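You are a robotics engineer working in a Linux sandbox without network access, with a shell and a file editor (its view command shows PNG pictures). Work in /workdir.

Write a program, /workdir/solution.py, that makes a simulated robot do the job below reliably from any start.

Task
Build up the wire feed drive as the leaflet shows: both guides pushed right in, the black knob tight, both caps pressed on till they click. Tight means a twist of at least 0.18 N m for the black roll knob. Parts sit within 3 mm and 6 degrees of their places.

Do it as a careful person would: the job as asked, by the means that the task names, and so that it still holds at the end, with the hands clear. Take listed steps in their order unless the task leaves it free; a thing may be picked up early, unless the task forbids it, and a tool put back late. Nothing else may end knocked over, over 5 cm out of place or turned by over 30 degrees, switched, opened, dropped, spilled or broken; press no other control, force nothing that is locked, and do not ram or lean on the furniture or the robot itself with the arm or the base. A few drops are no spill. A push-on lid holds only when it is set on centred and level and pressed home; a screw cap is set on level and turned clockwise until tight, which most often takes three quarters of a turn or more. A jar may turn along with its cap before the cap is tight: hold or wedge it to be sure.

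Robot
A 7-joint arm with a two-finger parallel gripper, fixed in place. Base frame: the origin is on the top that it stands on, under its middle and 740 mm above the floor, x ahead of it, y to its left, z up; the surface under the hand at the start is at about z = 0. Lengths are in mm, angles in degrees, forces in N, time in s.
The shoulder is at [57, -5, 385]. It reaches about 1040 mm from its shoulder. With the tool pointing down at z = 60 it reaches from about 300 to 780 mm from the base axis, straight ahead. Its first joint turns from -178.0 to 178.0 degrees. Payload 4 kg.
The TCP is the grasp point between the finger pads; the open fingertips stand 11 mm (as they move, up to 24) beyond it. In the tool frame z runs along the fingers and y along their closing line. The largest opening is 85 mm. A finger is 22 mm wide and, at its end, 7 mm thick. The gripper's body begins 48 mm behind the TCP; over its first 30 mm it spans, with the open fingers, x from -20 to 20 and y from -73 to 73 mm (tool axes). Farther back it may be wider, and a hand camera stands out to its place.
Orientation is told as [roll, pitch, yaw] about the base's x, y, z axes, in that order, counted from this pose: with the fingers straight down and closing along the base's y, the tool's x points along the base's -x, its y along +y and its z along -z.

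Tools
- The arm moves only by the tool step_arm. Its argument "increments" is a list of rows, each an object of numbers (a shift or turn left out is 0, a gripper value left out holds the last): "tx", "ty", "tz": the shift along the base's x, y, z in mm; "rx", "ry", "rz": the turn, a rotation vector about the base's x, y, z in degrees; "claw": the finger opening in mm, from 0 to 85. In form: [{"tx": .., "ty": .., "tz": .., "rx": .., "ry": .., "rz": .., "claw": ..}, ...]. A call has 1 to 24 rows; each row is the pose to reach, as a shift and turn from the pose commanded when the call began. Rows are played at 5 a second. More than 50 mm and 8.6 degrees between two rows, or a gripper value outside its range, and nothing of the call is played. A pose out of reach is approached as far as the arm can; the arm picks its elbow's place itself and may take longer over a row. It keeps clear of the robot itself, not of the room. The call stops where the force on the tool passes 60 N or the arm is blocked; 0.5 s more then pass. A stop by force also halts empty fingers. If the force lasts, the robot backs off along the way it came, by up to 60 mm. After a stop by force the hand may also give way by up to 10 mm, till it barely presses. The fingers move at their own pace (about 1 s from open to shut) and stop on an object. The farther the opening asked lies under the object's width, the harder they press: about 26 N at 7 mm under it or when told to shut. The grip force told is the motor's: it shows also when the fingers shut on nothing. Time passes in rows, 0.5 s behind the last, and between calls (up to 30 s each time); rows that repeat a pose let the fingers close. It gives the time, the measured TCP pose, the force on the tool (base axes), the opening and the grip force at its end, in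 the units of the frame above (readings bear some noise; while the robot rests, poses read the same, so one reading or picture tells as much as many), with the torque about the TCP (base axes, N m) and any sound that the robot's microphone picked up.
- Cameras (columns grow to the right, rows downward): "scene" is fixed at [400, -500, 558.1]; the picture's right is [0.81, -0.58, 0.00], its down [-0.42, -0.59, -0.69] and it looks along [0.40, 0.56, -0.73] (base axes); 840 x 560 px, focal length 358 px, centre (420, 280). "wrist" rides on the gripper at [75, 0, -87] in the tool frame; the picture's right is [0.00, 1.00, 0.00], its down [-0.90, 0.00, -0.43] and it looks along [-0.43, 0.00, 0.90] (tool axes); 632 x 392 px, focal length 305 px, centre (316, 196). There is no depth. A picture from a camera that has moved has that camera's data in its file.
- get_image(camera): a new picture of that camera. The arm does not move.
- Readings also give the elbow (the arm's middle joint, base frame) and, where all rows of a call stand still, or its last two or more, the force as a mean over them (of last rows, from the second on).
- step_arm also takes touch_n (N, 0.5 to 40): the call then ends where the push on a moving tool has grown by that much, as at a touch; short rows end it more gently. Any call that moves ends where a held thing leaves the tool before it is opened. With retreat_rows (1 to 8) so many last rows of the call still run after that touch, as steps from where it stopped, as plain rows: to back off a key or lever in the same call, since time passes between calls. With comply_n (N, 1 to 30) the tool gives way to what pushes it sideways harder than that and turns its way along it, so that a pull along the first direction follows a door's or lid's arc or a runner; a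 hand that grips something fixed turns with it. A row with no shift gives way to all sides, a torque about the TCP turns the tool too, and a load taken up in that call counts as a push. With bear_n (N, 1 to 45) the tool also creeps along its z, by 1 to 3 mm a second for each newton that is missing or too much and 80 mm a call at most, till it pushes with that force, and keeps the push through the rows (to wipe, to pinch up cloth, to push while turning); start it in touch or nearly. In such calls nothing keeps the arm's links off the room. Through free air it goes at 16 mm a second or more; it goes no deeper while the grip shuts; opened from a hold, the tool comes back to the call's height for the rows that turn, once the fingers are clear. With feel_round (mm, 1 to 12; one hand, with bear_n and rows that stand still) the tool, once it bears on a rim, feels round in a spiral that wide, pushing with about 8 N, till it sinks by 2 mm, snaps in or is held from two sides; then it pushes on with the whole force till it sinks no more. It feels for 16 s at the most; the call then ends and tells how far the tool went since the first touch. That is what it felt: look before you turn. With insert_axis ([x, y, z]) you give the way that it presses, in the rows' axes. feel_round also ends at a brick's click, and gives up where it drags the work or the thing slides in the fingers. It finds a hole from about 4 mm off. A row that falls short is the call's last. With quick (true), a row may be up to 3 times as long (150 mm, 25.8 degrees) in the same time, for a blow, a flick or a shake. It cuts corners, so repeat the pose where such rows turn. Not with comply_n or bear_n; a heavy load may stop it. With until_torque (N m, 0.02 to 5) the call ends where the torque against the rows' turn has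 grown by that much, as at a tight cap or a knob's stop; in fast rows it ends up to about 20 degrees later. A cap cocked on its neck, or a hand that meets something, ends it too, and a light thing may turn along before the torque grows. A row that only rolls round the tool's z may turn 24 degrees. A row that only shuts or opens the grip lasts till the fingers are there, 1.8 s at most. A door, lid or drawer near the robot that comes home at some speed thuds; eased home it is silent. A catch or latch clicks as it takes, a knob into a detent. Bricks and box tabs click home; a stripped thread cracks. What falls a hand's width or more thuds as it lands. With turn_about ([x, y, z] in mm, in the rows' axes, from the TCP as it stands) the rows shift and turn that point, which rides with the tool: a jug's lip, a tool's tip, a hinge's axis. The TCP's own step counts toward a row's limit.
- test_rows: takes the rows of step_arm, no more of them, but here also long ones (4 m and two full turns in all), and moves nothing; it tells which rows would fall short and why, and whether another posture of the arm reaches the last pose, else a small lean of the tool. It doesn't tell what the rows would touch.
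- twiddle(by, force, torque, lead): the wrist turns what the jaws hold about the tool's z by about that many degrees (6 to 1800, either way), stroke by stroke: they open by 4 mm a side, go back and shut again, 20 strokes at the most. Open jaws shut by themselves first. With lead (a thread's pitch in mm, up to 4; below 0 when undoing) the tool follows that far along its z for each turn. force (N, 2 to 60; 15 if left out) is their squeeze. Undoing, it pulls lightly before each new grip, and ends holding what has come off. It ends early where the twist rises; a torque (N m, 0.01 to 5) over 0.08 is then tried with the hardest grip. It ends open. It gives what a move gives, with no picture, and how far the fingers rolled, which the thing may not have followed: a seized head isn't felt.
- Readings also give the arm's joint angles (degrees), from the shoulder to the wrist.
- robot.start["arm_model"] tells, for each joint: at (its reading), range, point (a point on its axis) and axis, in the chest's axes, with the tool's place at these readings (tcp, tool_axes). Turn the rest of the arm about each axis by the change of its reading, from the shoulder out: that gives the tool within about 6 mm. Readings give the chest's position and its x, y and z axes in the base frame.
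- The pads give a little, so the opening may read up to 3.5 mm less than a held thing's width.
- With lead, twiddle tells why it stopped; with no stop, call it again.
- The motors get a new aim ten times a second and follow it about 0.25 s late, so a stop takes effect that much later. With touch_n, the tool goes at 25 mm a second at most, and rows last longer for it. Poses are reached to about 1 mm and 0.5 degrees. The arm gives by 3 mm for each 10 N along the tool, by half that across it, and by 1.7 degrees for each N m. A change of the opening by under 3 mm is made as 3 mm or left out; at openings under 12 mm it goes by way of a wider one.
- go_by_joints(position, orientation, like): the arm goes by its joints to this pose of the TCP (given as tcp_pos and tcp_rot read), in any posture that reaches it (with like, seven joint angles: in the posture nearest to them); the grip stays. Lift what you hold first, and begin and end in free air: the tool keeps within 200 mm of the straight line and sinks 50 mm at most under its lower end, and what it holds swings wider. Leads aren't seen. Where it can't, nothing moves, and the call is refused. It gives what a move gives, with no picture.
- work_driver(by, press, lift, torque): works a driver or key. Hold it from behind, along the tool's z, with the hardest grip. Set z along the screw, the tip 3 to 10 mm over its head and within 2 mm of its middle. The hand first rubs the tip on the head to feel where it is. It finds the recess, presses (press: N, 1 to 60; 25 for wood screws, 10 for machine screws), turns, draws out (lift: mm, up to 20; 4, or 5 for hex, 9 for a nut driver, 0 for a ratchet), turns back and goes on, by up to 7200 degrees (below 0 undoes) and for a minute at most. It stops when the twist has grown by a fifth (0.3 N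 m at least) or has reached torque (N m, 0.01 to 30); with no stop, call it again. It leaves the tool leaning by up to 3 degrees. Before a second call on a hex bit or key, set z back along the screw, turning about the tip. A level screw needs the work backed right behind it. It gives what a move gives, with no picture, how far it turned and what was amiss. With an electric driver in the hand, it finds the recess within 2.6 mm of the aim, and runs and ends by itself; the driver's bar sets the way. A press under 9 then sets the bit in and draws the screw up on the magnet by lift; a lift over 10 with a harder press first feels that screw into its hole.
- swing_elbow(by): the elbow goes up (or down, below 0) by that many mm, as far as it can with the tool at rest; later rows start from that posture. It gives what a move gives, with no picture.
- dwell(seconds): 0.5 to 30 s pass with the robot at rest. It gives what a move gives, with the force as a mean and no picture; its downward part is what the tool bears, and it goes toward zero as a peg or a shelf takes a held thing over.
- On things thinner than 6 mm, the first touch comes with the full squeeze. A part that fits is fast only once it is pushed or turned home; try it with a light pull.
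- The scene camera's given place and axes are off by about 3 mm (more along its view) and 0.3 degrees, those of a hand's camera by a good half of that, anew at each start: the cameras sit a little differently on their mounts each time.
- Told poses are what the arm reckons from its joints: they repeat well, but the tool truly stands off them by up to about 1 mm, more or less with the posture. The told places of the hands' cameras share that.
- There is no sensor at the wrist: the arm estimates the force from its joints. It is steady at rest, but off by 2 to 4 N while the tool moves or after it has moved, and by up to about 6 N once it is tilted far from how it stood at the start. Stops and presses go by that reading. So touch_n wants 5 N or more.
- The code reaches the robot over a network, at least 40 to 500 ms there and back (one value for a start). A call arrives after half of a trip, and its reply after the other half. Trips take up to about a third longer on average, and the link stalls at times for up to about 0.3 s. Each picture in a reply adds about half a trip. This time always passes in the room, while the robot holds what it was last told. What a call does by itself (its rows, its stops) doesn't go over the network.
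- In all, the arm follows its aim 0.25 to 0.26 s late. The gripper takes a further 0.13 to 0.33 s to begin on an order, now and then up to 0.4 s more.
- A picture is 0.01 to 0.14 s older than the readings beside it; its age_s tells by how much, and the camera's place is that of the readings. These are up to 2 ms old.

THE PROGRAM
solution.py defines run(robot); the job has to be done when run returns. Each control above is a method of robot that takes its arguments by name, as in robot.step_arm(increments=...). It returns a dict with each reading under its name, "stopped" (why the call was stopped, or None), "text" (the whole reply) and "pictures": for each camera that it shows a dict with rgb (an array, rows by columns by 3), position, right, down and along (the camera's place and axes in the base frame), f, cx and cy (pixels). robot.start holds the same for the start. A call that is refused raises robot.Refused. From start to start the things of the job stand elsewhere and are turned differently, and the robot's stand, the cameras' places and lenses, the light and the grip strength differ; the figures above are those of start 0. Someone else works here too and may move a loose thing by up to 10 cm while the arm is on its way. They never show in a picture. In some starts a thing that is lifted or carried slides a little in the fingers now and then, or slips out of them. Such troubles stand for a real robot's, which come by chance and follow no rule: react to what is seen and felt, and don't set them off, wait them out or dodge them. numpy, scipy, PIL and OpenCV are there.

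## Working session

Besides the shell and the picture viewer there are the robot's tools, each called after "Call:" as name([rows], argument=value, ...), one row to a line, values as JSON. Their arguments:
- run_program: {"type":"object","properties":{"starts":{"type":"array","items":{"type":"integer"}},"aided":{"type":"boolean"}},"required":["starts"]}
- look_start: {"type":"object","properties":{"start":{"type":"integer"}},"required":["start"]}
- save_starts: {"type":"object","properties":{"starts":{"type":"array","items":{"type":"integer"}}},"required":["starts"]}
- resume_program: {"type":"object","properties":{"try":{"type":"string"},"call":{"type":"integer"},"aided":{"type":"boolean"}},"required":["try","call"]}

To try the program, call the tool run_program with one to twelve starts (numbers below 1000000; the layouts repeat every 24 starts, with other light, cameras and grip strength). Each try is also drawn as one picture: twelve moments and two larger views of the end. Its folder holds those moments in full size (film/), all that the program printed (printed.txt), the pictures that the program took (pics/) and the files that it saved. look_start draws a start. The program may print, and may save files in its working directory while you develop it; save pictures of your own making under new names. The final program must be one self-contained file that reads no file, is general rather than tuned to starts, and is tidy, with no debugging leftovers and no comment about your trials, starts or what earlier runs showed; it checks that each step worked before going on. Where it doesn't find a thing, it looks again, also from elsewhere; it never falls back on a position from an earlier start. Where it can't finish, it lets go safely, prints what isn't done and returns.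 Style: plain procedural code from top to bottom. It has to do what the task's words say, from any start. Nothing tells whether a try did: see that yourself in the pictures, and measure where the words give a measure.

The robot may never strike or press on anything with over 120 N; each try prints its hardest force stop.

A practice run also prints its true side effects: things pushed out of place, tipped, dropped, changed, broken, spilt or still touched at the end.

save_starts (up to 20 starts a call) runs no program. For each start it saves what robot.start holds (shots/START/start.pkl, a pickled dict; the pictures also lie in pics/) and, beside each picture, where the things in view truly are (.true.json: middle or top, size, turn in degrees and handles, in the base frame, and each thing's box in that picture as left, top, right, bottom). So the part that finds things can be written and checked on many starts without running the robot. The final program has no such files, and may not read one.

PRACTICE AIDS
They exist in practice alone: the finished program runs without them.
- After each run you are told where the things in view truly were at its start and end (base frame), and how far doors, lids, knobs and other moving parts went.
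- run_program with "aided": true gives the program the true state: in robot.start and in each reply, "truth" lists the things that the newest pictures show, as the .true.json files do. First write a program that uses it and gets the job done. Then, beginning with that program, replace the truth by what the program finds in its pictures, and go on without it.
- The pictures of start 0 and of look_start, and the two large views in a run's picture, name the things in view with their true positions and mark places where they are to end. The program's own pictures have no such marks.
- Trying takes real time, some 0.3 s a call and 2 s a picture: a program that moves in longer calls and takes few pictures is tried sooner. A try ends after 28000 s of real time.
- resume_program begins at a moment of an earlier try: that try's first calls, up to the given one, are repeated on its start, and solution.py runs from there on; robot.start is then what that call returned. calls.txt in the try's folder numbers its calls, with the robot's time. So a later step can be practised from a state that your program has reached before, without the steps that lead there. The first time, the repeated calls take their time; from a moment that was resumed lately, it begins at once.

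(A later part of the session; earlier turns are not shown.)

```bash
cd /workdir && ls && wc -l src/*.py dev/*.py && cat src/10_model.py src/20_motion.py
```

```text
build.sh
dev
lay.py
m1.py
m2.py
m3.py
m4.py
m5.py
m6.py
meas.py
mk.sh
mont.py
pics
pk.py
runs
shots
solution.py
src
start0
t.py
v
  167 src/10_model.py
  161 src/20_motion.py
  283 src/30_vision.py
  121 src/40_plan.py
  140 src/50_find.py
  296 src/60_job.py
   43 dev/aid.py
   46 dev/cal.py
   21 dev/ds.py
   12 dev/e1.py
   15 dev/e2.py
   26 dev/e3.py
   35 dev/e4.py
   14 dev/e5.py
   27 dev/g1.py
   99 dev/lib0.py
   63 dev/log.py
   18 dev/plan_test.py
   14 dev/t1.py
   31 dev/t2.py
   11 dev/t3.py
   15 dev/t4.py
   17 dev/t5.py
   26 dev/t6.py
   28 dev/t7.py
   23 dev/t8.py
   42 dev/x1.py
    6 dev/x2.py
   46 dev/x3.py
   61 dev/x4.py
 1907 total
"""Builds up the wire feed drive as its leaflet shows, guided by the wrist camera.

Lengths are in mm, angles in degrees, poses are 4 x 4 matrices.  The housing's frame has its origin
on the table midway between the two labels, x from the blue to the yellow one, y toward the leaflet.
"""
from functools import lru_cache
from itertools import product
from types import SimpleNamespace

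import cv2
import numpy as np
from numpy.linalg import inv, norm
from scipy.optimize import least_squares
from scipy.spatial.transform import Rotation

job = SimpleNamespace()  # the robot, and all that has been found out so far


# ---------------------------------------------------------------- geometry

def shift(x=0.0, y=0.0, z=0.0):
    pose = np.eye(4)
    pose[:3, 3] = x, y, z
    return pose


def spin(x=0.0, y=0.0, z=0.0):
    """The pose that turns by this rotation vector."""
    pose = np.eye(4)
    pose[:3, :3] = cv2.Rodrigues(np.radians([x, y, z], dtype=float))[0]
    return pose


def place(pose, points):
    return np.asarray(points, float) @ pose[:3, :3].T + pose[:3, 3]


def turn_between(start, end):
    """The rotation vector, in the base's axes, that leads from one pose to another."""
    return Rotation.from_matrix(end[:3, :3] @ start[:3, :3].T).as_rotvec(degrees=True)


def heading(pose):
    return np.degrees(np.arctan2(pose[1, 0], pose[0, 0]))


def wrap(angle, period=360):
    return (angle + period / 2) % period - period / 2


def box(x0, x1, y0, y1, z0, z1):
    """A solid: its middle, its half sizes and the radius that rounds it in x and y."""
    return ((x0 + x1) / 2, (y0 + y1) / 2, (z0 + z1) / 2, (x1 - x0) / 2, (y1 - y0) / 2, (z1 - z0) / 2, 0)


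def post(x, y, radius, z0, z1):
    return (x, y, (z0 + z1) / 2, 0, 0, (z1 - z0) / 2, radius)


def distance(points, solids):
    """How far each point is outside the nearest solid."""
    solids = np.array(solids, float)
    out = np.abs(points[:, None] - solids[:, :3]) - solids[:, 3:6]
    flat = norm(np.maximum(out[..., :2], 0), axis=2) + np.minimum(out[..., :2].max(2), 0) - solids[:, 6]
    up = out[..., 2]
    return (np.hypot(np.maximum(flat, 0), np.maximum(up, 0)) + np.minimum(np.maximum(flat, up), 0)).min(1)


def skin(solid, spacing):
    """Points on the surface of a solid."""
    middle, half, radius = np.array(solid[:3]), np.array(solid[3:6], float), solid[6]
    half[:2] += radius
    ticks = [np.linspace(-1, 1, 1 + int(np.ceil(2 * size / spacing))) for size in half]
    grid = np.array(list(product(*ticks)))
    grid = grid[np.abs(grid).max(1) > 0.999]
    if radius:
        grid[:, :2] /= np.maximum(norm(grid[:, :2], axis=1, keepdims=True), 1)
    return middle + grid * half


# ---------------------------------------------------------------- the hand and the things

DOWN = np.diag([-1.0, 1.0, -1.0, 1.0])  # the tool with its fingers straight down
FIRST_AXIS = np.array([60.0, 0.0])
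STAND = [box(-110, 130, -130, 220, 0, 105), post(-55, 175, 45, 0, 1200)]

HOUSING = [
    box(-82, 92, -52, 50, 54, 62), box(-30, 30, -51, 10, 0, 54), box(-113, -30, -45, 4, 0, 54),
    box(82, 92, -51, 49, 0, 54), box(90, 108, -51, 49, 0, 7), box(-82, -72, 0, 49, 0, 54), box(-102, -80, 10, 49, 0, 7),
    box(-52, -28, -10, 10, 0, 89), box(28, 52, -10, 10, 0, 89),
    post(0, -20.5, 11, 0, 72), post(0, -20.5, 8.5, 0, 84), post(0, -20.5, 3, 0, 96),
    post(-55, 32, 5, 0, 95), post(72, -32, 8, 0, 84), post(72, -32, 4, 0, 103),
]
SURROUNDINGS = [  # the guides' rack, the other job's things and the wall, in the housing's frame
    box(168, 244, -67, 27, 0, 7), box(325, 450, -150, 150, 0, 50), box(450, 900, -150, 150, 0, 170),
    box(-900, 900, 270, 900, 0, 2000),
]
LEAFLET = [box(-215, 215, 0, 150, -80, 300)]  # in the frame of its face, which leans back
GUIDE = [box(-24, 0, -7.5, 7.5, -7.5, 7.5), box(0, 28, -5, 5, -5, 5), box(28, 36, -3.5, 3.5, -3.5, 3.5)]
SOLIDS = {
    "drive roll": [post(0, 0, 20, 0, 12)],
    "black knob": [post(0, 0, 15, 0, 24)],
    "blue guide": GUIDE,
    "brass guide": GUIDE,
    "pressure arm": [post(0, 0, 11, 0, 24), box(0, 138, -8, 8, 0, 10), post(55, -12, 14, 0, 10),
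                     post(55, -16.5, 5, 0, 32), box(116, 138, -8, 8, 0, 39)],
    "red cap": [post(0, 0, 11, 0, 16)],
    "pressure roller": [post(0, 0, 15, 0, 12)],
    "yellow cap": [post(0, 0, 9, 0, 16)],
    "tensioner": [post(0, 0, 9, 0, 20), box(0, 74, -3, 3, 7, 13), box(74, 116, -10, 10, 0, 20)],
}
SEATS = {  # in the leaflet's order
    "drive roll": shift(0, -20.5, 72),
    "black knob": shift(0, -20.5, 84),
    "blue guide": shift(-52, 0, 78),
    "brass guide": shift(52, 0, 78) @ spin(z=180),
    "pressure arm": shift(-55, 32, 62),
    "red cap": shift(-55, 32, 86.5),
    "pressure roller": shift(0, 15.5, 72),
    "yellow cap": shift(0, 15.5, 84.5),
    "tensioner": shift(72, -32, 84) @ spin(z=90),
}
RACK = {"blue guide": shift(202, 10, 18.2), "brass guide": shift(210, -50, 18.2) @ spin(z=180)}


def fingertip(opening):
    """How far the fingertips stand beyond the TCP."""
    return np.interp(opening, [0, 20, 40, 60, 85], [24.2, 24.3, 22.3, 19.0, 11.0])


def hand_solids(opening):
    """The fingers and the rest of the hand, in the tool's frame."""
    half, tip = opening / 2, fingertip(opening)
    fingers, rest = [], [box(-20, 20, -75, 75, -90, -34), box(-31, 31, -38, 38, -100, -78),
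                         post(0, 0, 40, -330, -98), box(-55, -30, -17, 17, -120, -82),
                         box(30, 100, -16, 16, -116, -83), box(35, 85, -45, 45, -170, -138)]
    for side in (1, -1):
        fingers.append(box(-11, 11, *sorted((side * half, side * (half + 7))), tip - 38, tip))
        fingers.append(box(-7, 7, *sorted((side * half, side * (half + 13.5))), tip - 46, tip - 6))
        rest.append(box(-20, 20, *sorted((side * half, side * (half + 31))), tip - 70, tip - 44))
    return fingers, rest


@lru_cache(None)
def hand_points(opening):
    fingers, rest = hand_solids(opening)
    return np.vstack([skin(solid, 3.5) for solid in fingers] + [skin(solid, 14) for solid in rest])


def part_points(name):
    return np.vstack([skin(solid, 6) for solid in SOLIDS[name]])


def clearance(points, without=None):
    """The least distance of these points from everything known on the table but the part named."""
    things = [(np.eye(4), STAND)] + [(pose, LEAFLET) for pose in job.leaflets]
    if job.housing is not None:
        things.append((job.housing, SURROUNDINGS))
    least = min(distance(place(inv(pose), points), solids).min() for pose, solids in things)
    low = points[points[:, 2] < 145]
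    if len(low) and job.housing is not None:
        things = [(job.housing, HOUSING)]
        things += [(pose, SOLIDS[name]) for name, pose in job.parts.items() if name != without]
        least = min(least, *(distance(place(inv(pose), low), solids).min() for pose, solids in things))
    return least


# ---------------------------------------------------------------- moving the arm

def forward(joints):
    """The tool's pose at these joint angles, with a point and the direction of each joint's axis."""
    model = job.arm_model
    chain, points, axes = shift(*job.chest), [], []
    for point, axis, angle in zip(np.array(model["point"]), np.array(model["axis"]), joints - model["at"]):
        points.append(place(chain, point))
        axes.append(chain[:3, :3] @ axis)
        chain = chain @ shift(*point) @ spin(*axis * angle) @ shift(*-point)
    tool = shift(*model["tcp"])
    tool[:3, :3] = np.transpose(model["tool_axes"])
    return chain @ tool, np.array(points), np.array(axes)


def bearing(point):
    """The direction in which the arm reaches for a point."""
    return np.degrees(np.arctan2(*(point[:2] - FIRST_AXIS)[::-1]))


def solve(pose, elbow):
    """The joint angles for a pose with the third joint set, or None near a limit or the stand."""
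    reach = bearing(place(pose, [0, 0, -310]))
    joints = np.array([reach + 0.5 * elbow, 45, elbow, 85, 0, 50, heading(pose) - reach])
    free = [0, 1, 3, 4, 5, 6]
    for _ in range(30):
        tool, points, axes = forward(joints)
        miss = np.r_[pose[:3, 3] - tool[:3, 3], 300 * np.radians(turn_between(tool, pose))]
        if norm(miss) < 0.5:
            joints = wrap(joints)
            inside = np.all(np.abs(joints) < [165, 115, 165, 141, 165, 110, 166]) and joints[3] > 20
            links = np.linspace(points[[1, 3]], points[[3, 5]], 6).reshape(-1, 3)
            return joints if inside and distance(links, STAND).min() > 75 else None
        slope = np.r_[np.cross(axes, tool[:3, 3] - points).T, 300 * axes.T][:, free]
        step = np.degrees(slope.T @ np.linalg.solve(slope @ slope.T + 100 * np.eye(6), miss))
        joints[free] += step * min(1, 20 / np.abs(step).max())
    return None


def posture(*poses):
    """The joint angles for the first pose, with an elbow that also suits the others; or None."""
    if any(norm(place(pose, [0, 0, -310]) - [*FIRST_AXIS, 385]) > 730 for pose in poses):
        return None
    for elbow in (0, -25, 25, -50, 50, -70, 70):
        joints = [solve(pose, elbow) for pose in poses]
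        if all(each is not None and abs(each[6] - joints[0][6]) < 90 for each in joints):
            return joints[0]
    return None


def note(reply):
    """Keeps the readings of a reply."""
    job.reply = reply
    job.tool = shift(*reply["tcp_pos"])
    job.tool[:3, :3] = Rotation.from_euler("xyz", reply["tcp_rot"], degrees=True).as_matrix()
    job.tool = job.tool @ DOWN
    job.opening = reply["grip_width"]
    job.clicked = job.clicked or "snap" in str(reply.get("heard"))
    if job.held and ("left the tool" in str(reply.get("stopped")) or job.opening < job.grip.width - 4):
        name, job.held, job.aim = job.held, None, job.tool
        job.lost[name] = place(job.tool @ job.in_hand, [0, 0, 0])
        raise RuntimeError("it slipped out of the fingers")
    return reply


def move(pose, claw=None, step=40, rest=1, **options):
    """Takes the tool straight to a pose, in rows of the given length."""
    way, turn = pose[:3, 3] - job.aim[:3, 3], turn_between(job.aim, pose)
    count = int(np.clip(np.ceil(max(norm(way) / step, norm(turn) / 6)), 1, 24 - rest))
    rows = []
    for share in list(np.arange(1, count + 1) / count) + [1] * rest:
        rows.append(dict(zip(("tx", "ty", "tz", "rx", "ry", "rz"), map(float, np.r_[way, turn] * share))))
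        if claw is not None:
            rows[-1]["claw"] = float(claw)
    reply = note(job.robot.step_arm(increments=rows, **options))
    followed = not reply["stopped"] and "bear_n" not in options and norm(job.tool[:3, 3] - pose[:3, 3]) < 3
    job.aim = pose if followed else job.tool
    return reply


def set_claw(opening):
    move(job.aim, claw=opening, rest=2)


def press(way, force, most):
    """Pushes along a direction, giving way to side loads, up to a force, a distance or a click.

    Tells how far the tool has gone when the load is taken off again.
    """
    start, idle = job.tool, np.array(job.reply["force"])
    for _ in range(30):
        load, gone = job.reply["force"] - idle, job.tool[:3, 3] - start[:3, 3]
        push = -load @ way
        if push > force or gone @ way > most or job.clicked:
            break
        aside = (load + push * way) / 2.5 - (gone - gone @ way * way) / 2
        aim = spin(*turn_between(job.tool, start)) @ job.aim
        aim[:3, 3] = job.aim[:3, 3] + aside + way * min(4.5, (force + 3 - push) / 2)
        if move(aim, step=2)["stopped"]:
            break
        job.aim = aim
    gone = job.tool[:3, 3] - start[:3, 3]
    move(shift(*gone - way) @ start)
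    return gone @ way


def swept_clearance(joints):
    """How free the hand and what it holds are at these joint angles."""
    points = hand_points(round(job.opening))[::3]
    if job.held:
        points = np.vstack([points, place(job.in_hand, part_points(job.held))])
    points = place(forward(joints)[0], points)
    return min(clearance(points, job.held), points[:, 2].min())


def route(goal):
    """Postures that lead to the goal through free air, raised as far as that takes."""
    start = np.array(job.reply["joint angles"], float)
    wanted = min(30, swept_clearance(start) - 4, swept_clearance(goal) - 4)
    best = (-np.inf, None)
    for lift in (0, 7, 14, 22, 32):
        raised = np.array([0, -lift, 0, 0, 0, lift, 0])
        stops = [start, start + raised, goal + raised, goal] if lift else [start, goal]
        free = min(swept_clearance(joints) for a, b in zip(stops, stops[1:])
                   for joints in np.linspace(a, b, 3 + int(np.abs((b - a) * [3, 4, 2, 3, 2, 2, 1]).max() / 15)))
        if free >= wanted:
            return stops[1:]
        best = max(best, (free, stops[1:]), key=lambda entry: entry[0])
    if best[0] < min(wanted, 5):
        raise RuntimeError("no free way for the arm")
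    return best[1]


def swing(joints, pose, halvings=2):
    """One move by the joints, taken in halves if the robot sees no way for the whole."""
    angles = Rotation.from_matrix((pose @ DOWN)[:3, :3]).as_euler("xyz", degrees=True)
    try:
        reply = note(job.robot.go_by_joints(position=pose[:3, 3].tolist(), orientation=angles.tolist(),
                                            like=joints.tolist()))
    except job.robot.Refused as refusal:
        if not halvings:
            raise RuntimeError(f"the arm refused a move: {refusal}")
        halfway = (joints + job.reply["joint angles"]) / 2
        swing(halfway, forward(halfway)[0], halvings - 1)
        return swing(joints, pose, halvings - 1)
    arrived = norm(job.tool[:3, 3] - pose[:3, 3]) < 3 and norm(turn_between(job.tool, pose)) < 2
    job.aim = pose if arrived else job.tool
    if not arrived:
        raise RuntimeError(f"the arm stopped on its way: {reply['stopped']}")


def travel(pose, *then):
    """Takes the tool to a pose by way of free air, in a posture that suits the poses to follow."""
    goal = posture(pose, *then)
    if goal is None:
        raise RuntimeError("a pose is out of reach")
    for joints in route(goal)[:-1]:
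        swing(joints, forward(joints)[0])
    swing(goal, pose)
```

```bash
cd /workdir && cat src/30_vision.py src/40_plan.py
```

```text
# ---------------------------------------------------------------- how the things look

def lathe(*profile, x=0.0, y=0.0):
    """Points of a body that is round about an upright axis; the profile lists radius and height."""
    turn = np.radians(np.arange(0, 360, 7.5))
    return np.vstack([np.c_[x + r * np.cos(turn), y + r * np.sin(turn), z + 0 * turn] for r, z in profile])


def rod(*profile, z=0.0):
    """The same about a level axis along x."""
    return lathe(*profile)[:, [2, 0, 1]] + [0, 0, z]


def slab(xs, ys, zs):
    return np.array(list(product(xs, ys, zs)), float)


def cap_look(colour, radius):
    return [(colour, lathe((radius, 0), (radius, 13), (radius - 2, 16))), (RIM, lathe((radius - 2, 16)))]


def guide_look(colour):
    return [(colour, rod((6.5, -24), (7.5, -23), (7.5, -0.3))), (colour, rod((5, 0), (5, 28), (2.3, 35.7)))]


# Each colour is a stretch in the plane of log(red / green) and log(blue / green), counted from the mat's.
COLOURS = {
    "mat": ((-0.04, 0.04), (0.1, -0.16)), "yellow": ((0.22, -0.28), (0.55, -1.4)),
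    "plain": ((0.14, 0.32), (0.5, -0.2)), "blue": ((-0.1, 0.6), (-0.45, 0.9)), "red": ((0.68, 0.05), (1.5, -0.3)),
}
# A look is a list of convex shapes: bodies, each with its colour, and the rims that show on them.
RIM = None
LABELS = [("blue", slab((-49, -31), (-7, 7), [89.7])), ("yellow", slab((31, 49), (-7, 7), [89.7]))]
LOOKS = {
    "drive roll": [("plain", lathe((19.9, 0.8), (19.9, 11.2))), (RIM, lathe((19.8, 11.4))),
                   (RIM, slab((-6.2, 6.2), (-6.2, 6.2), [12]))],
    "black knob": [("plain", lathe((14.6, 9), (14.6, 23))), (RIM, lathe((14.2, 24)))],
    "blue guide": guide_look("blue"),
    "brass guide": guide_look("yellow"),
    "pressure arm": [("plain", slab((0, 138), (-8, 8), (0, 10))), ("plain", lathe((11, 0), (11, 23))),
                     ("plain", np.r_[lathe((9, 0), (9, 10), x=55, y=-16.5), slab((35, 75), [-8], (0, 10))]),
                     ("plain", slab((116, 138), (-8, 8), (0, 39))),
                     (RIM, lathe((10.8, 23.3))), (RIM, lathe((5.2, 24)))],
    "red cap": cap_look("red", 11),
    "pressure roller": [("plain", lathe((14.9, 0.7), (14.9, 11.3))),
                        *[(RIM, lathe(rim)) for rim in ((5.2, 11.3), (8, 12), (11.8, 12), (14.9, 11.4))]],
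    "yellow cap": cap_look("yellow", 9),
    "tensioner": [("red", rod((9.7, 92), (9.7, 115), z=10)), ("plain", rod((7, 73.5), (7, 91), z=10)),
                  ("plain", rod((3, 9), (3, 74), z=10)), ("plain", lathe((9, 0), (9, 20))),
                  (RIM, lathe((9, 20))), (RIM, lathe((4.2, 20)))],
}


# ---------------------------------------------------------------- pictures

def project(view, points):
    """The pixels at which a view shows these points."""
    rays = place(inv(view.mount @ job.correction), points)
    return rays[..., :2] / np.maximum(rays[..., 2:], 1) * view.focus + view.middle


def sample(image, pixels):
    """An image's values at a grid of pixels; zero outside it."""
    return cv2.remap(image, pixels.astype(np.float32), None, cv2.INTER_LINEAR)


def cover(view, shapes):
    """Which pixels of a view these convex shapes take up."""
    mask = np.zeros(view.hand.shape, np.uint8)
    for points in shapes:
        points = points[place(inv(view.mount), points)[:, 2] > 8]
        if len(points):
            cv2.fillConvexPoly(mask, cv2.convexHull(np.rint(project(view, points) * 8).astype(np.int32)), 1, shift=3)
    return mask > 0


def camera_pose(picture):
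    pose = shift(*picture["position"])
    pose[:3, :3] = Rotation.from_matrix(np.transpose([picture[axis] for axis in ("right", "down", "along")])).as_matrix()
    return pose


def study(picture, tool, opening):
    """A view: a wrist picture with its colours, its edges and what the hand hides in it."""
    rgb = picture["rgb"].astype(np.float32)
    view = SimpleNamespace(mount=camera_pose(picture), focus=picture["f"], hand=np.zeros(rgb.shape[:2], bool),
                           middle=np.array([picture["cx"], picture["cy"]]) - 0.5)
    half, tip = opening / 2, fingertip(opening)
    hand = [slab((-20, 20), (-75, 75), (-90, -52))]
    for side in (1, -1):
        hand.append(slab((-11.5, 11.5), (side * (half + 0.5), side * (half + 8)), (tip - 38, tip + 0.5)))
        hand.append(slab((-9, 9), (side * (half + 4), side * (half + 15)), (tip - 46, tip - 4)))
        hand.append(np.r_[slab((-15, 15), (side * half, side * (half + 29)), (tip - 70, tip - 44)),
                          slab((-12, 12), [side * 70], (-75, -50))])
    view.hand = cover(view, [place(tool, points) for points in hand])

    tone = np.log(cv2.GaussianBlur(rgb, (0, 0), 0.8) + 10)
    hue = tone[..., [0, 2]] - tone[..., [1]]
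    green = (hue[..., 0] < 0) & (hue[..., 1] < -0.12) & ~view.hand
    if green.mean() > 0.1:
        job.mat = np.median(tone[green], axis=0)
    tone -= job.mat
    gaps = []
    for start, end in np.array(list(COLOURS.values())):
        offset, way = tone[..., [0, 2]] - tone[..., [1]] - start, end - start
        gaps.append(norm(offset - np.clip(offset @ way / (way @ way), 0, 1)[..., None] * way, axis=2))
    gaps[0] += 0.5 * np.maximum(tone[..., 1] - 0.2, 0)  # shaded mat and pale yellow differ only in brightness
    gaps[1] += 0.3 * np.clip(-tone[..., 1], 0, 1)
    view.colours = {name: np.argmin(gaps, axis=0) == index for index, name in enumerate(COLOURS)}

    down, across = np.gradient(cv2.GaussianBlur(rgb, (0, 0), 0.7), axis=(0, 1)) / (cv2.GaussianBlur(rgb, (0, 0), 5) + 30)
    view.slopes = np.dstack([(across * across).mean(2), 2 * (across * down).mean(2), (down * down).mean(2)])
    return view


def look():
    """Takes a picture with the wrist camera."""
    picture = note(job.robot.get_image(camera="wrist"))["pictures"]["wrist"]
    return study(picture, job.tool, job.opening)


def fixtures(view):
    """Which pixels of a view the hand and the fixed things take up."""
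    return view.hand | cover(view, [place(job.housing, skin(solid, 15)) for solid in HOUSING + SURROUNDINGS[:1]])


# ---------------------------------------------------------------- fitting a look to pictures

def outline(view, shapes, pose):
    """Points on the edges that a look shows in a view, and the way across the edge at each."""
    hulls = []
    for colour, points in shapes:
        pixels = project(view, place(pose, points))
        order = cv2.convexHull(pixels.astype(np.float32), returnPoints=False)[:, 0]
        order = np.r_[order, order[0]]
        sides = np.diff(pixels[order], axis=0)
        lengths = np.maximum(norm(sides, axis=1), 1e-6)
        hulls.append((colour, points[order], pixels[order], sides[:, ::-1] * [1, -1] / lengths[:, None], lengths))
    found = []
    for colour, points, _, normals, lengths in hulls:
        marks = np.r_[0, np.cumsum(lengths)]
        at = np.linspace(0, marks[-1], max(12, int(marks[-1] / 2.5)), endpoint=False) + 0.1
        spots = np.transpose([np.interp(at, marks, axis) for axis in points.T])
        across = normals[np.minimum(np.searchsorted(marks, at), len(normals)) - 1]
        beside = project(view, place(pose, spots)) + 1.5 * across
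        free = np.ones(len(at), bool)
        for other, _, corners, outward, _ in hulls:
            if colour is not RIM and other is not RIM:
                free &= ((beside[:, None] - corners[:-1]) * outward).sum(2).max(1) > 0
        found.append(np.c_[spots, across][free])
    return np.split(np.vstack(found), [3], axis=1)


def steepness(view, pixels, across):
    """How fast the picture changes at these pixels, each row of them in its own direction."""
    weights = np.c_[across[:, 0] ** 2, across[:, 0] * across[:, 1], across[:, 1] ** 2]
    return np.sqrt(np.maximum(np.einsum("ijk,ik->ij", sample(view.slopes, pixels), weights), 0))


def support(steep):
    return steep ** 2 / (steep ** 2 + 0.05 ** 2)


def shown(hidden, pixels):
    return sample((~hidden).astype(np.float32), pixels[None])[0] > 0.99


def nearest_edges(view, pixels, across):
    """How far across the nearest clear edge is from each pixel, and how clear it is."""
    steps = np.linspace(-3, 3, 25)
    steep = steepness(view, pixels[:, None] + steps[:, None] * across[:, None], across)
    peaks = (steep[:, 1:-1] >= steep[:, :-2]) & (steep[:, 1:-1] > steep[:, 2:])
    best = 1 + np.argmax(peaks * steep[:, 1:-1] * np.exp(-steps[1:-1] ** 2 / 5), axis=1)
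    near = np.abs(steps - steps[best, None]) < 1.1
    top = steep[np.arange(len(best)), best]
    mass = near * np.maximum(steep - 0.7 * top[:, None], 0) + 1e-9 * near
    return (mass * steps).sum(1) / mass.sum(1), support(top) * peaks.any(1)


def fit(views, shapes, pose, leeway, frame=None, on_table=False):
    """Shifts and turns a pose, within the leeway along and about the frame's axes, to suit the views.

    Tells the pose, the share of its edges that are in sight, and how well edges and colours agree.
    """
    if frame is None:
        frame = shift(*place(pose, np.vstack([points for _, points in shapes]).mean(0))) @ spin(z=heading(pose))
    axes = np.diag(np.array(leeway, float))[np.nonzero(leeway)]
    masks = [fixtures(view) if on_table else view.hand for view in views]

    def moved(amounts):
        change = amounts @ axes
        return frame @ shift(*change[:3]) @ spin(*change[3:]) @ inv(frame) @ pose

    def edges(amounts):
        for view, hidden in zip(views, masks):
            spots, across = outline(view, shapes, moved(amounts))
            pixels = project(view, place(moved(amounts), spots))
            rates = [(project(view, place(moved(amounts + step), spots)) - pixels) * 10 for step in np.eye(len(axes)) / 10]
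            yield view, pixels, across, np.stack(rates, axis=2), shown(hidden, pixels)

    amounts = np.zeros(len(axes))
    draws = np.random.default_rng(0).uniform(-1, 1, (3000, len(axes)))
    for width in (1, 0.25):
        total = 0
        for view, pixels, across, rates, seen in edges(amounts):
            if seen.any():
                tried = pixels[seen, None] + np.einsum("ijk,lk->ilj", rates[seen], draws * width)
                total = total + support(steepness(view, tried, across[seen]) / 1.5).sum(0)
        amounts = amounts + width * draws[np.argmax(total * (1 - 0.04 * (draws ** 2).sum(1) * width))]
    for slack in (1.5, 1.0, 0.6, 0.5, 0.5):
        rows = [(*nearest_edges(view, pixels, across), np.einsum("ijk,ij->ik", rates, across), seen)
                for view, pixels, across, rates, seen in edges(amounts)]
        gap, clear, rate, seen = (np.concatenate(column) for column in zip(*rows))
        weight = seen * clear / (1 + (gap / slack) ** 2)
        amounts = amounts + np.linalg.solve(rate.T * weight @ rate + np.eye(len(axes)), rate.T * weight @ gap - amounts)
    right = count = 1e-9
    for view, hidden in zip(views, masks):
        for colour, points in shapes:
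            if colour is not RIM:
                inside = cover(view, [place(moved(amounts), points)]) & ~hidden
                right, count = right + view.colours[colour][inside].sum(), count + inside.sum()
    return SimpleNamespace(pose=moved(amounts), seen=seen.mean(), colour=right / max(count, 1),
                           edges=(seen * clear * np.exp(-gap ** 4 / 2)).sum() / max(seen.sum(), 1))


def candidates(view, shapes, rest, turns, area, hidden, ground="mat"):
    """The likeliest places for a look, by its colours and the ground's around them, as (score, pose).

    The area is a frame with ranges in x and y; rest is how the thing lies when not shifted or turned.
    """
    frame, xs, ys = area
    cell = 2.0
    rest = shift(*-place(rest, shapes[0][1].mean(0))[:2]) @ rest
    bodies = [(colour, place(rest, points)) for colour, points in shapes if colour is not RIM]
    reach = int(max(norm(points[:, :2], axis=1).max() for _, points in bodies) / cell) + 6
    patches = {colour: np.zeros((2 * reach + 1,) * 2, np.uint8) for colour in (ground, *dict(bodies))}
    for colour, points in bodies:
        corners = np.rint((points[:, :2] / cell + reach) * 8).astype(np.int32)
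        cv2.fillConvexPoly(patches[colour], cv2.convexHull(corners), 1, shift=3)
    outside = cv2.distanceTransform((sum(patches.values()) == 0).astype(np.uint8), cv2.DIST_L2, 5)
    patches[ground] = (outside > 0.9) & (outside < 3.6)

    ticks = [np.arange(low - reach * cell, high + reach * cell, cell) for low, high in (xs, ys)]
    grid = np.stack(np.meshgrid(*ticks, [min(points[:, 2].mean() for _, points in bodies)]), axis=-1)[:, :, 0]
    pixels = project(view, place(frame, grid))
    seen = sample((~hidden).astype(np.float32), pixels)
    maps = {colour: sample((view.colours[colour] & ~hidden).astype(np.float32), pixels) for colour in patches}
    likely = (cv2.blur(maps[bodies[0][0]], (5, 5)) > 0.3) & (cv2.blur(maps[ground], (25, 25)) > 0.03)
    cells = np.flatnonzero(np.pad(likely[reach:-reach, reach:-reach], reach))
    scores = np.ones((len(turns), len(cells)))
    for colour, patch in patches.items():
        spots = np.random.default_rng(0).permutation(np.argwhere(patch)[:, [1, 0, 0]] - reach)[:80]
        for score, turn in zip(scores, turns):
            probes = cells[:, None] + np.rint(place(spin(z=turn), spots)).astype(int) @ [1, seen.shape[1], 0]
            known = 0.1 + 0.9 * seen.take(probes).mean(1)
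            score *= maps[colour].take(probes).mean(1) / np.maximum(known, 0.35 if colour == ground else 0.7)
    places, found = grid.reshape(-1, 3)[cells, :2], []
    while len(found) < 4 and scores.max(initial=0) > 0.2:
        turn, index = np.unravel_index(np.argmax(scores), scores.shape)
        found.append((scores.max(), frame @ shift(*places[index]) @ spin(z=turns[turn]) @ rest))
        scores[np.ix_(np.abs(wrap(np.array(turns) - turns[turn])) < 45, norm(places - places[index], axis=1) < 20)] = 0
    return found


def calibrate(views):
    """Finds the housing's pose and the camera's true place on the hand from views of the labels."""
    centres = np.array([points.mean(0) for _, points in LABELS])
    fits = [fit([view], LABELS, job.housing, (7, 7, 4, 0, 0, 4)) for view in views]
    sights = [(view, project(view, place(found.pose, centres))) for view, found in zip(views, fits)
              if found.seen > 0.8 and found.edges > 0.7]
    if len(sights) < 3:
        return False
    rough = job.housing

    def misses(amounts):
        job.correction = shift(*amounts[:3]) @ spin(*amounts[3:6])
        job.housing = rough @ shift(*amounts[6:8]) @ spin(z=amounts[8])
        gaps = [project(view, place(job.housing, centres)) - pixels for view, pixels in sights]
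        return np.r_[np.ravel(gaps) / 0.25, amounts[:3] / 1.5, amounts[3:6] / 0.17]

    return np.abs(misses(least_squares(misses, np.zeros(9)).x)).max() < 6


# ---------------------------------------------------------------- choosing views and grips

ANY_TURN = range(0, 360, 15)
TILTS = (15, -15, 27, -27, 38, -38, 47, -47)
HOVER = 55  # how far back from a grip the hand waits and looks
# Where a part can be taken: x, y, the height of the fingertips, the width there, and the hand's turns.
# The first is the one it is fitted by; the others only serve to bring it to a better place.
HANDLES = {
    "drive roll": [(0, 0, 1.5, 40, ANY_TURN)],
    "black knob": [(0, 0, 10, 30, ANY_TURN)],
    "blue guide": [(-14, 0, -5, 15, (180, 0))],
    "brass guide": [(-14, 0, -5, 15, (180, 0))],
    "pressure arm": [(0, 0, 12, 22, ANY_TURN), (94, 0, 1.5, 16, (0, 180))],
    "red cap": [(0, 0, 2, 22, ANY_TURN)],
    "pressure roller": [(0, 0, 3, 30, ANY_TURN)],
    "yellow cap": [(0, 0, 2, 18, ANY_TURN)],
    "tensioner": [(30, 0, 5, 6, (0, 180)), (0, 0, 3, 18, ANY_TURN), (0, 0, 14.5, 18, ANY_TURN),
                  (103, 0, 4, 20, (0, 180))],
}
# The hand's turns at which there is room for it at each seat, and the turn after which a part looks the same.
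SEAT_TURNS = {
    "drive roll": ((0, 180, 15, 165, 345, 195, 30, 150, 330, 210), 90),
    "black knob": ((90, 0, 180), 15),
    "blue guide": ((180, 0), 360),
    "brass guide": ((180, 0), 360),
    "pressure arm": ((90, 75, 105), 360),
    "red cap": ((90, 75, 105), 15),
    "pressure roller": ((90,), 15),
    "yellow cap": ((90, 75, 105), 15),
    "tensioner": ((0,), 360),
}


def hand_clearance(pose, opening, without=None):
    """How free the hand is in this pose; all but the fingers has to keep 4 mm farther off."""
    points = place(pose, hand_points(opening))
    fingers = hand_points(opening)[:, 2] > fingertip(opening) - 40
    return min(clearance(points[fingers], without), clearance(points[~fingers], without) - 4,
               points[~fingers, 2].min() - 12)


def view_pose(target, reach, turns=(180, 0, 90, 270, 135, 225, 45, 315)):
    """A tool pose from which the camera sees a point, from as straight above as can be; or None."""
    across = spin(z=bearing(target))[:3, 1]
    for lean, turn in product((0, 12, -15, 25, -30, 38, 50), turns):
        camera = shift(*target) @ spin(*-lean * across) @ spin(z=heading(job.housing) + turn) @ DOWN
        pose = camera @ shift(z=-reach) @ inv(job.camera)
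        points = place(pose, hand_points(round(job.opening))[::3])
        if min(clearance(points, job.held), points[:, 2].min()) > 30 and posture(pose) is not None:
            return pose
    return None


def grips(name):
    """All the ways to take a part, the handiest first."""
    turns, symmetry = SEAT_TURNS[name]
    found = []
    for index, (x, y, tip, width, choices) in enumerate(HANDLES[name]):
        # The roller's pads stay clear of the guides.  A leaning hand has its lowest corner at the handle.
        usual = 3.5 if name == "pressure roller" else 0
        leans = [(0, usual), (0, 6), (0, -6)] + [(tilt, np.sign(tilt) * 8) for tilt in TILTS]
        for turn, (tilt, aside) in product(choices, leans):
            fits = index == tilt == 0 and any(wrap(turn - each, symmetry) == 0 for each in turns)
            fits = fits and (aside == usual or name in ("drive roll", "black knob", "red cap"))
            pose = (shift(x, y, tip + 3 * np.sin(np.radians(abs(tilt)))) @ spin(z=turn) @ spin(y=-tilt)
                    @ shift(aside, 0, fingertip(width)) @ DOWN)
            cost = (0 if fits else 3.5) + abs(tilt) / 30 + index / 2 + (tilt == 0 and aside != usual) * 1.5
            if name in RACK and turn == 0:
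                cost += 1.5
            found.append(SimpleNamespace(pose=pose, turn=turn, width=width, fits=fits, cost=cost))
    return sorted(found, key=lambda grip: grip.cost)


def choose_grip(name, part, fitting_only=False):
    """The best way to take a part that has this pose, or None."""
    best, enough = None, 6.0
    wrist = job.reply["joint angles"][6]
    for grip in grips(name):
        if best and best.worth > enough - grip.cost or fitting_only and grip.cost >= 3.5:
            break
        pose = part @ grip.pose
        if distance(place(grip.pose, hand_points(grip.width)), SOLIDS[name]).min() < -0.3:
            continue
        for gap in (7, 3.5):
            opening = round(grip.width + 2 * gap)
            room = min(hand_clearance(pose @ shift(z=-back), opening, name) for back in (0, 25, HOVER))
            if room > 3.5:
                break
        worth = min(room, gap, enough) - grip.cost - 2 * max(0, 1.5 - room)
        joints = posture(pose @ shift(z=-HOVER), pose) if best is None or worth > best.worth else None
        if joints is not None:
            worth -= (abs(joints[6] - wrist) + 3 * abs(joints[2]) + 5 * max(0, 12 - abs(joints[5]))) / 600
            if best is None or worth > best.worth:
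                best = SimpleNamespace(**vars(grip), opening=opening, room=room, worth=worth)
    return best


def on_mat(points):
    """Whether the survey showed bare mat at these places."""
    bare = [sample((view.colours["mat"] & ~view.hand).astype(np.float32), project(view, points * [1, 1, 0])[None])[0]
            for view in job.survey]
    return (np.max(bare, axis=0) > 0.5).mean() > 0.95


def free_spot(name):
    """A pose on the mat at which the held part can be left and then be taken as its seat needs it."""
    part = inv(job.housing) @ job.tool @ job.in_hand
    spots = sorted(product(range(-220, 221, 40), range(-120, -270, -35)),
                   key=lambda spot: norm(part[:2, 3] - spot) + 1.5 * norm(np.add(spot, [0, 130])))
    margin = np.vstack([part_points(name)[::4] + [x, y, 0] for x, y in product((-15, 15), repeat=2)])
    for room, spot, turn in product((25, 10), spots, (0, 30, -30, 60, -60, 90, -90, 135, -135, 180)):
        pose = job.housing @ shift(*spot, 7.5 * (name in RACK)) @ spin(z=heading(part) + turn)
        tool = pose @ inv(job.in_hand)
        if (clearance(place(pose, margin), name) > room and on_mat(place(pose, margin))
                and hand_clearance(tool, round(job.opening) + 14, name) > 6
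                and posture(shift(z=30) @ tool, tool, tool @ shift(z=-HOVER)) is not None
                and choose_grip(name, pose, fitting_only=True)):
            return pose
    raise RuntimeError("there is no free spot to set it down")
```

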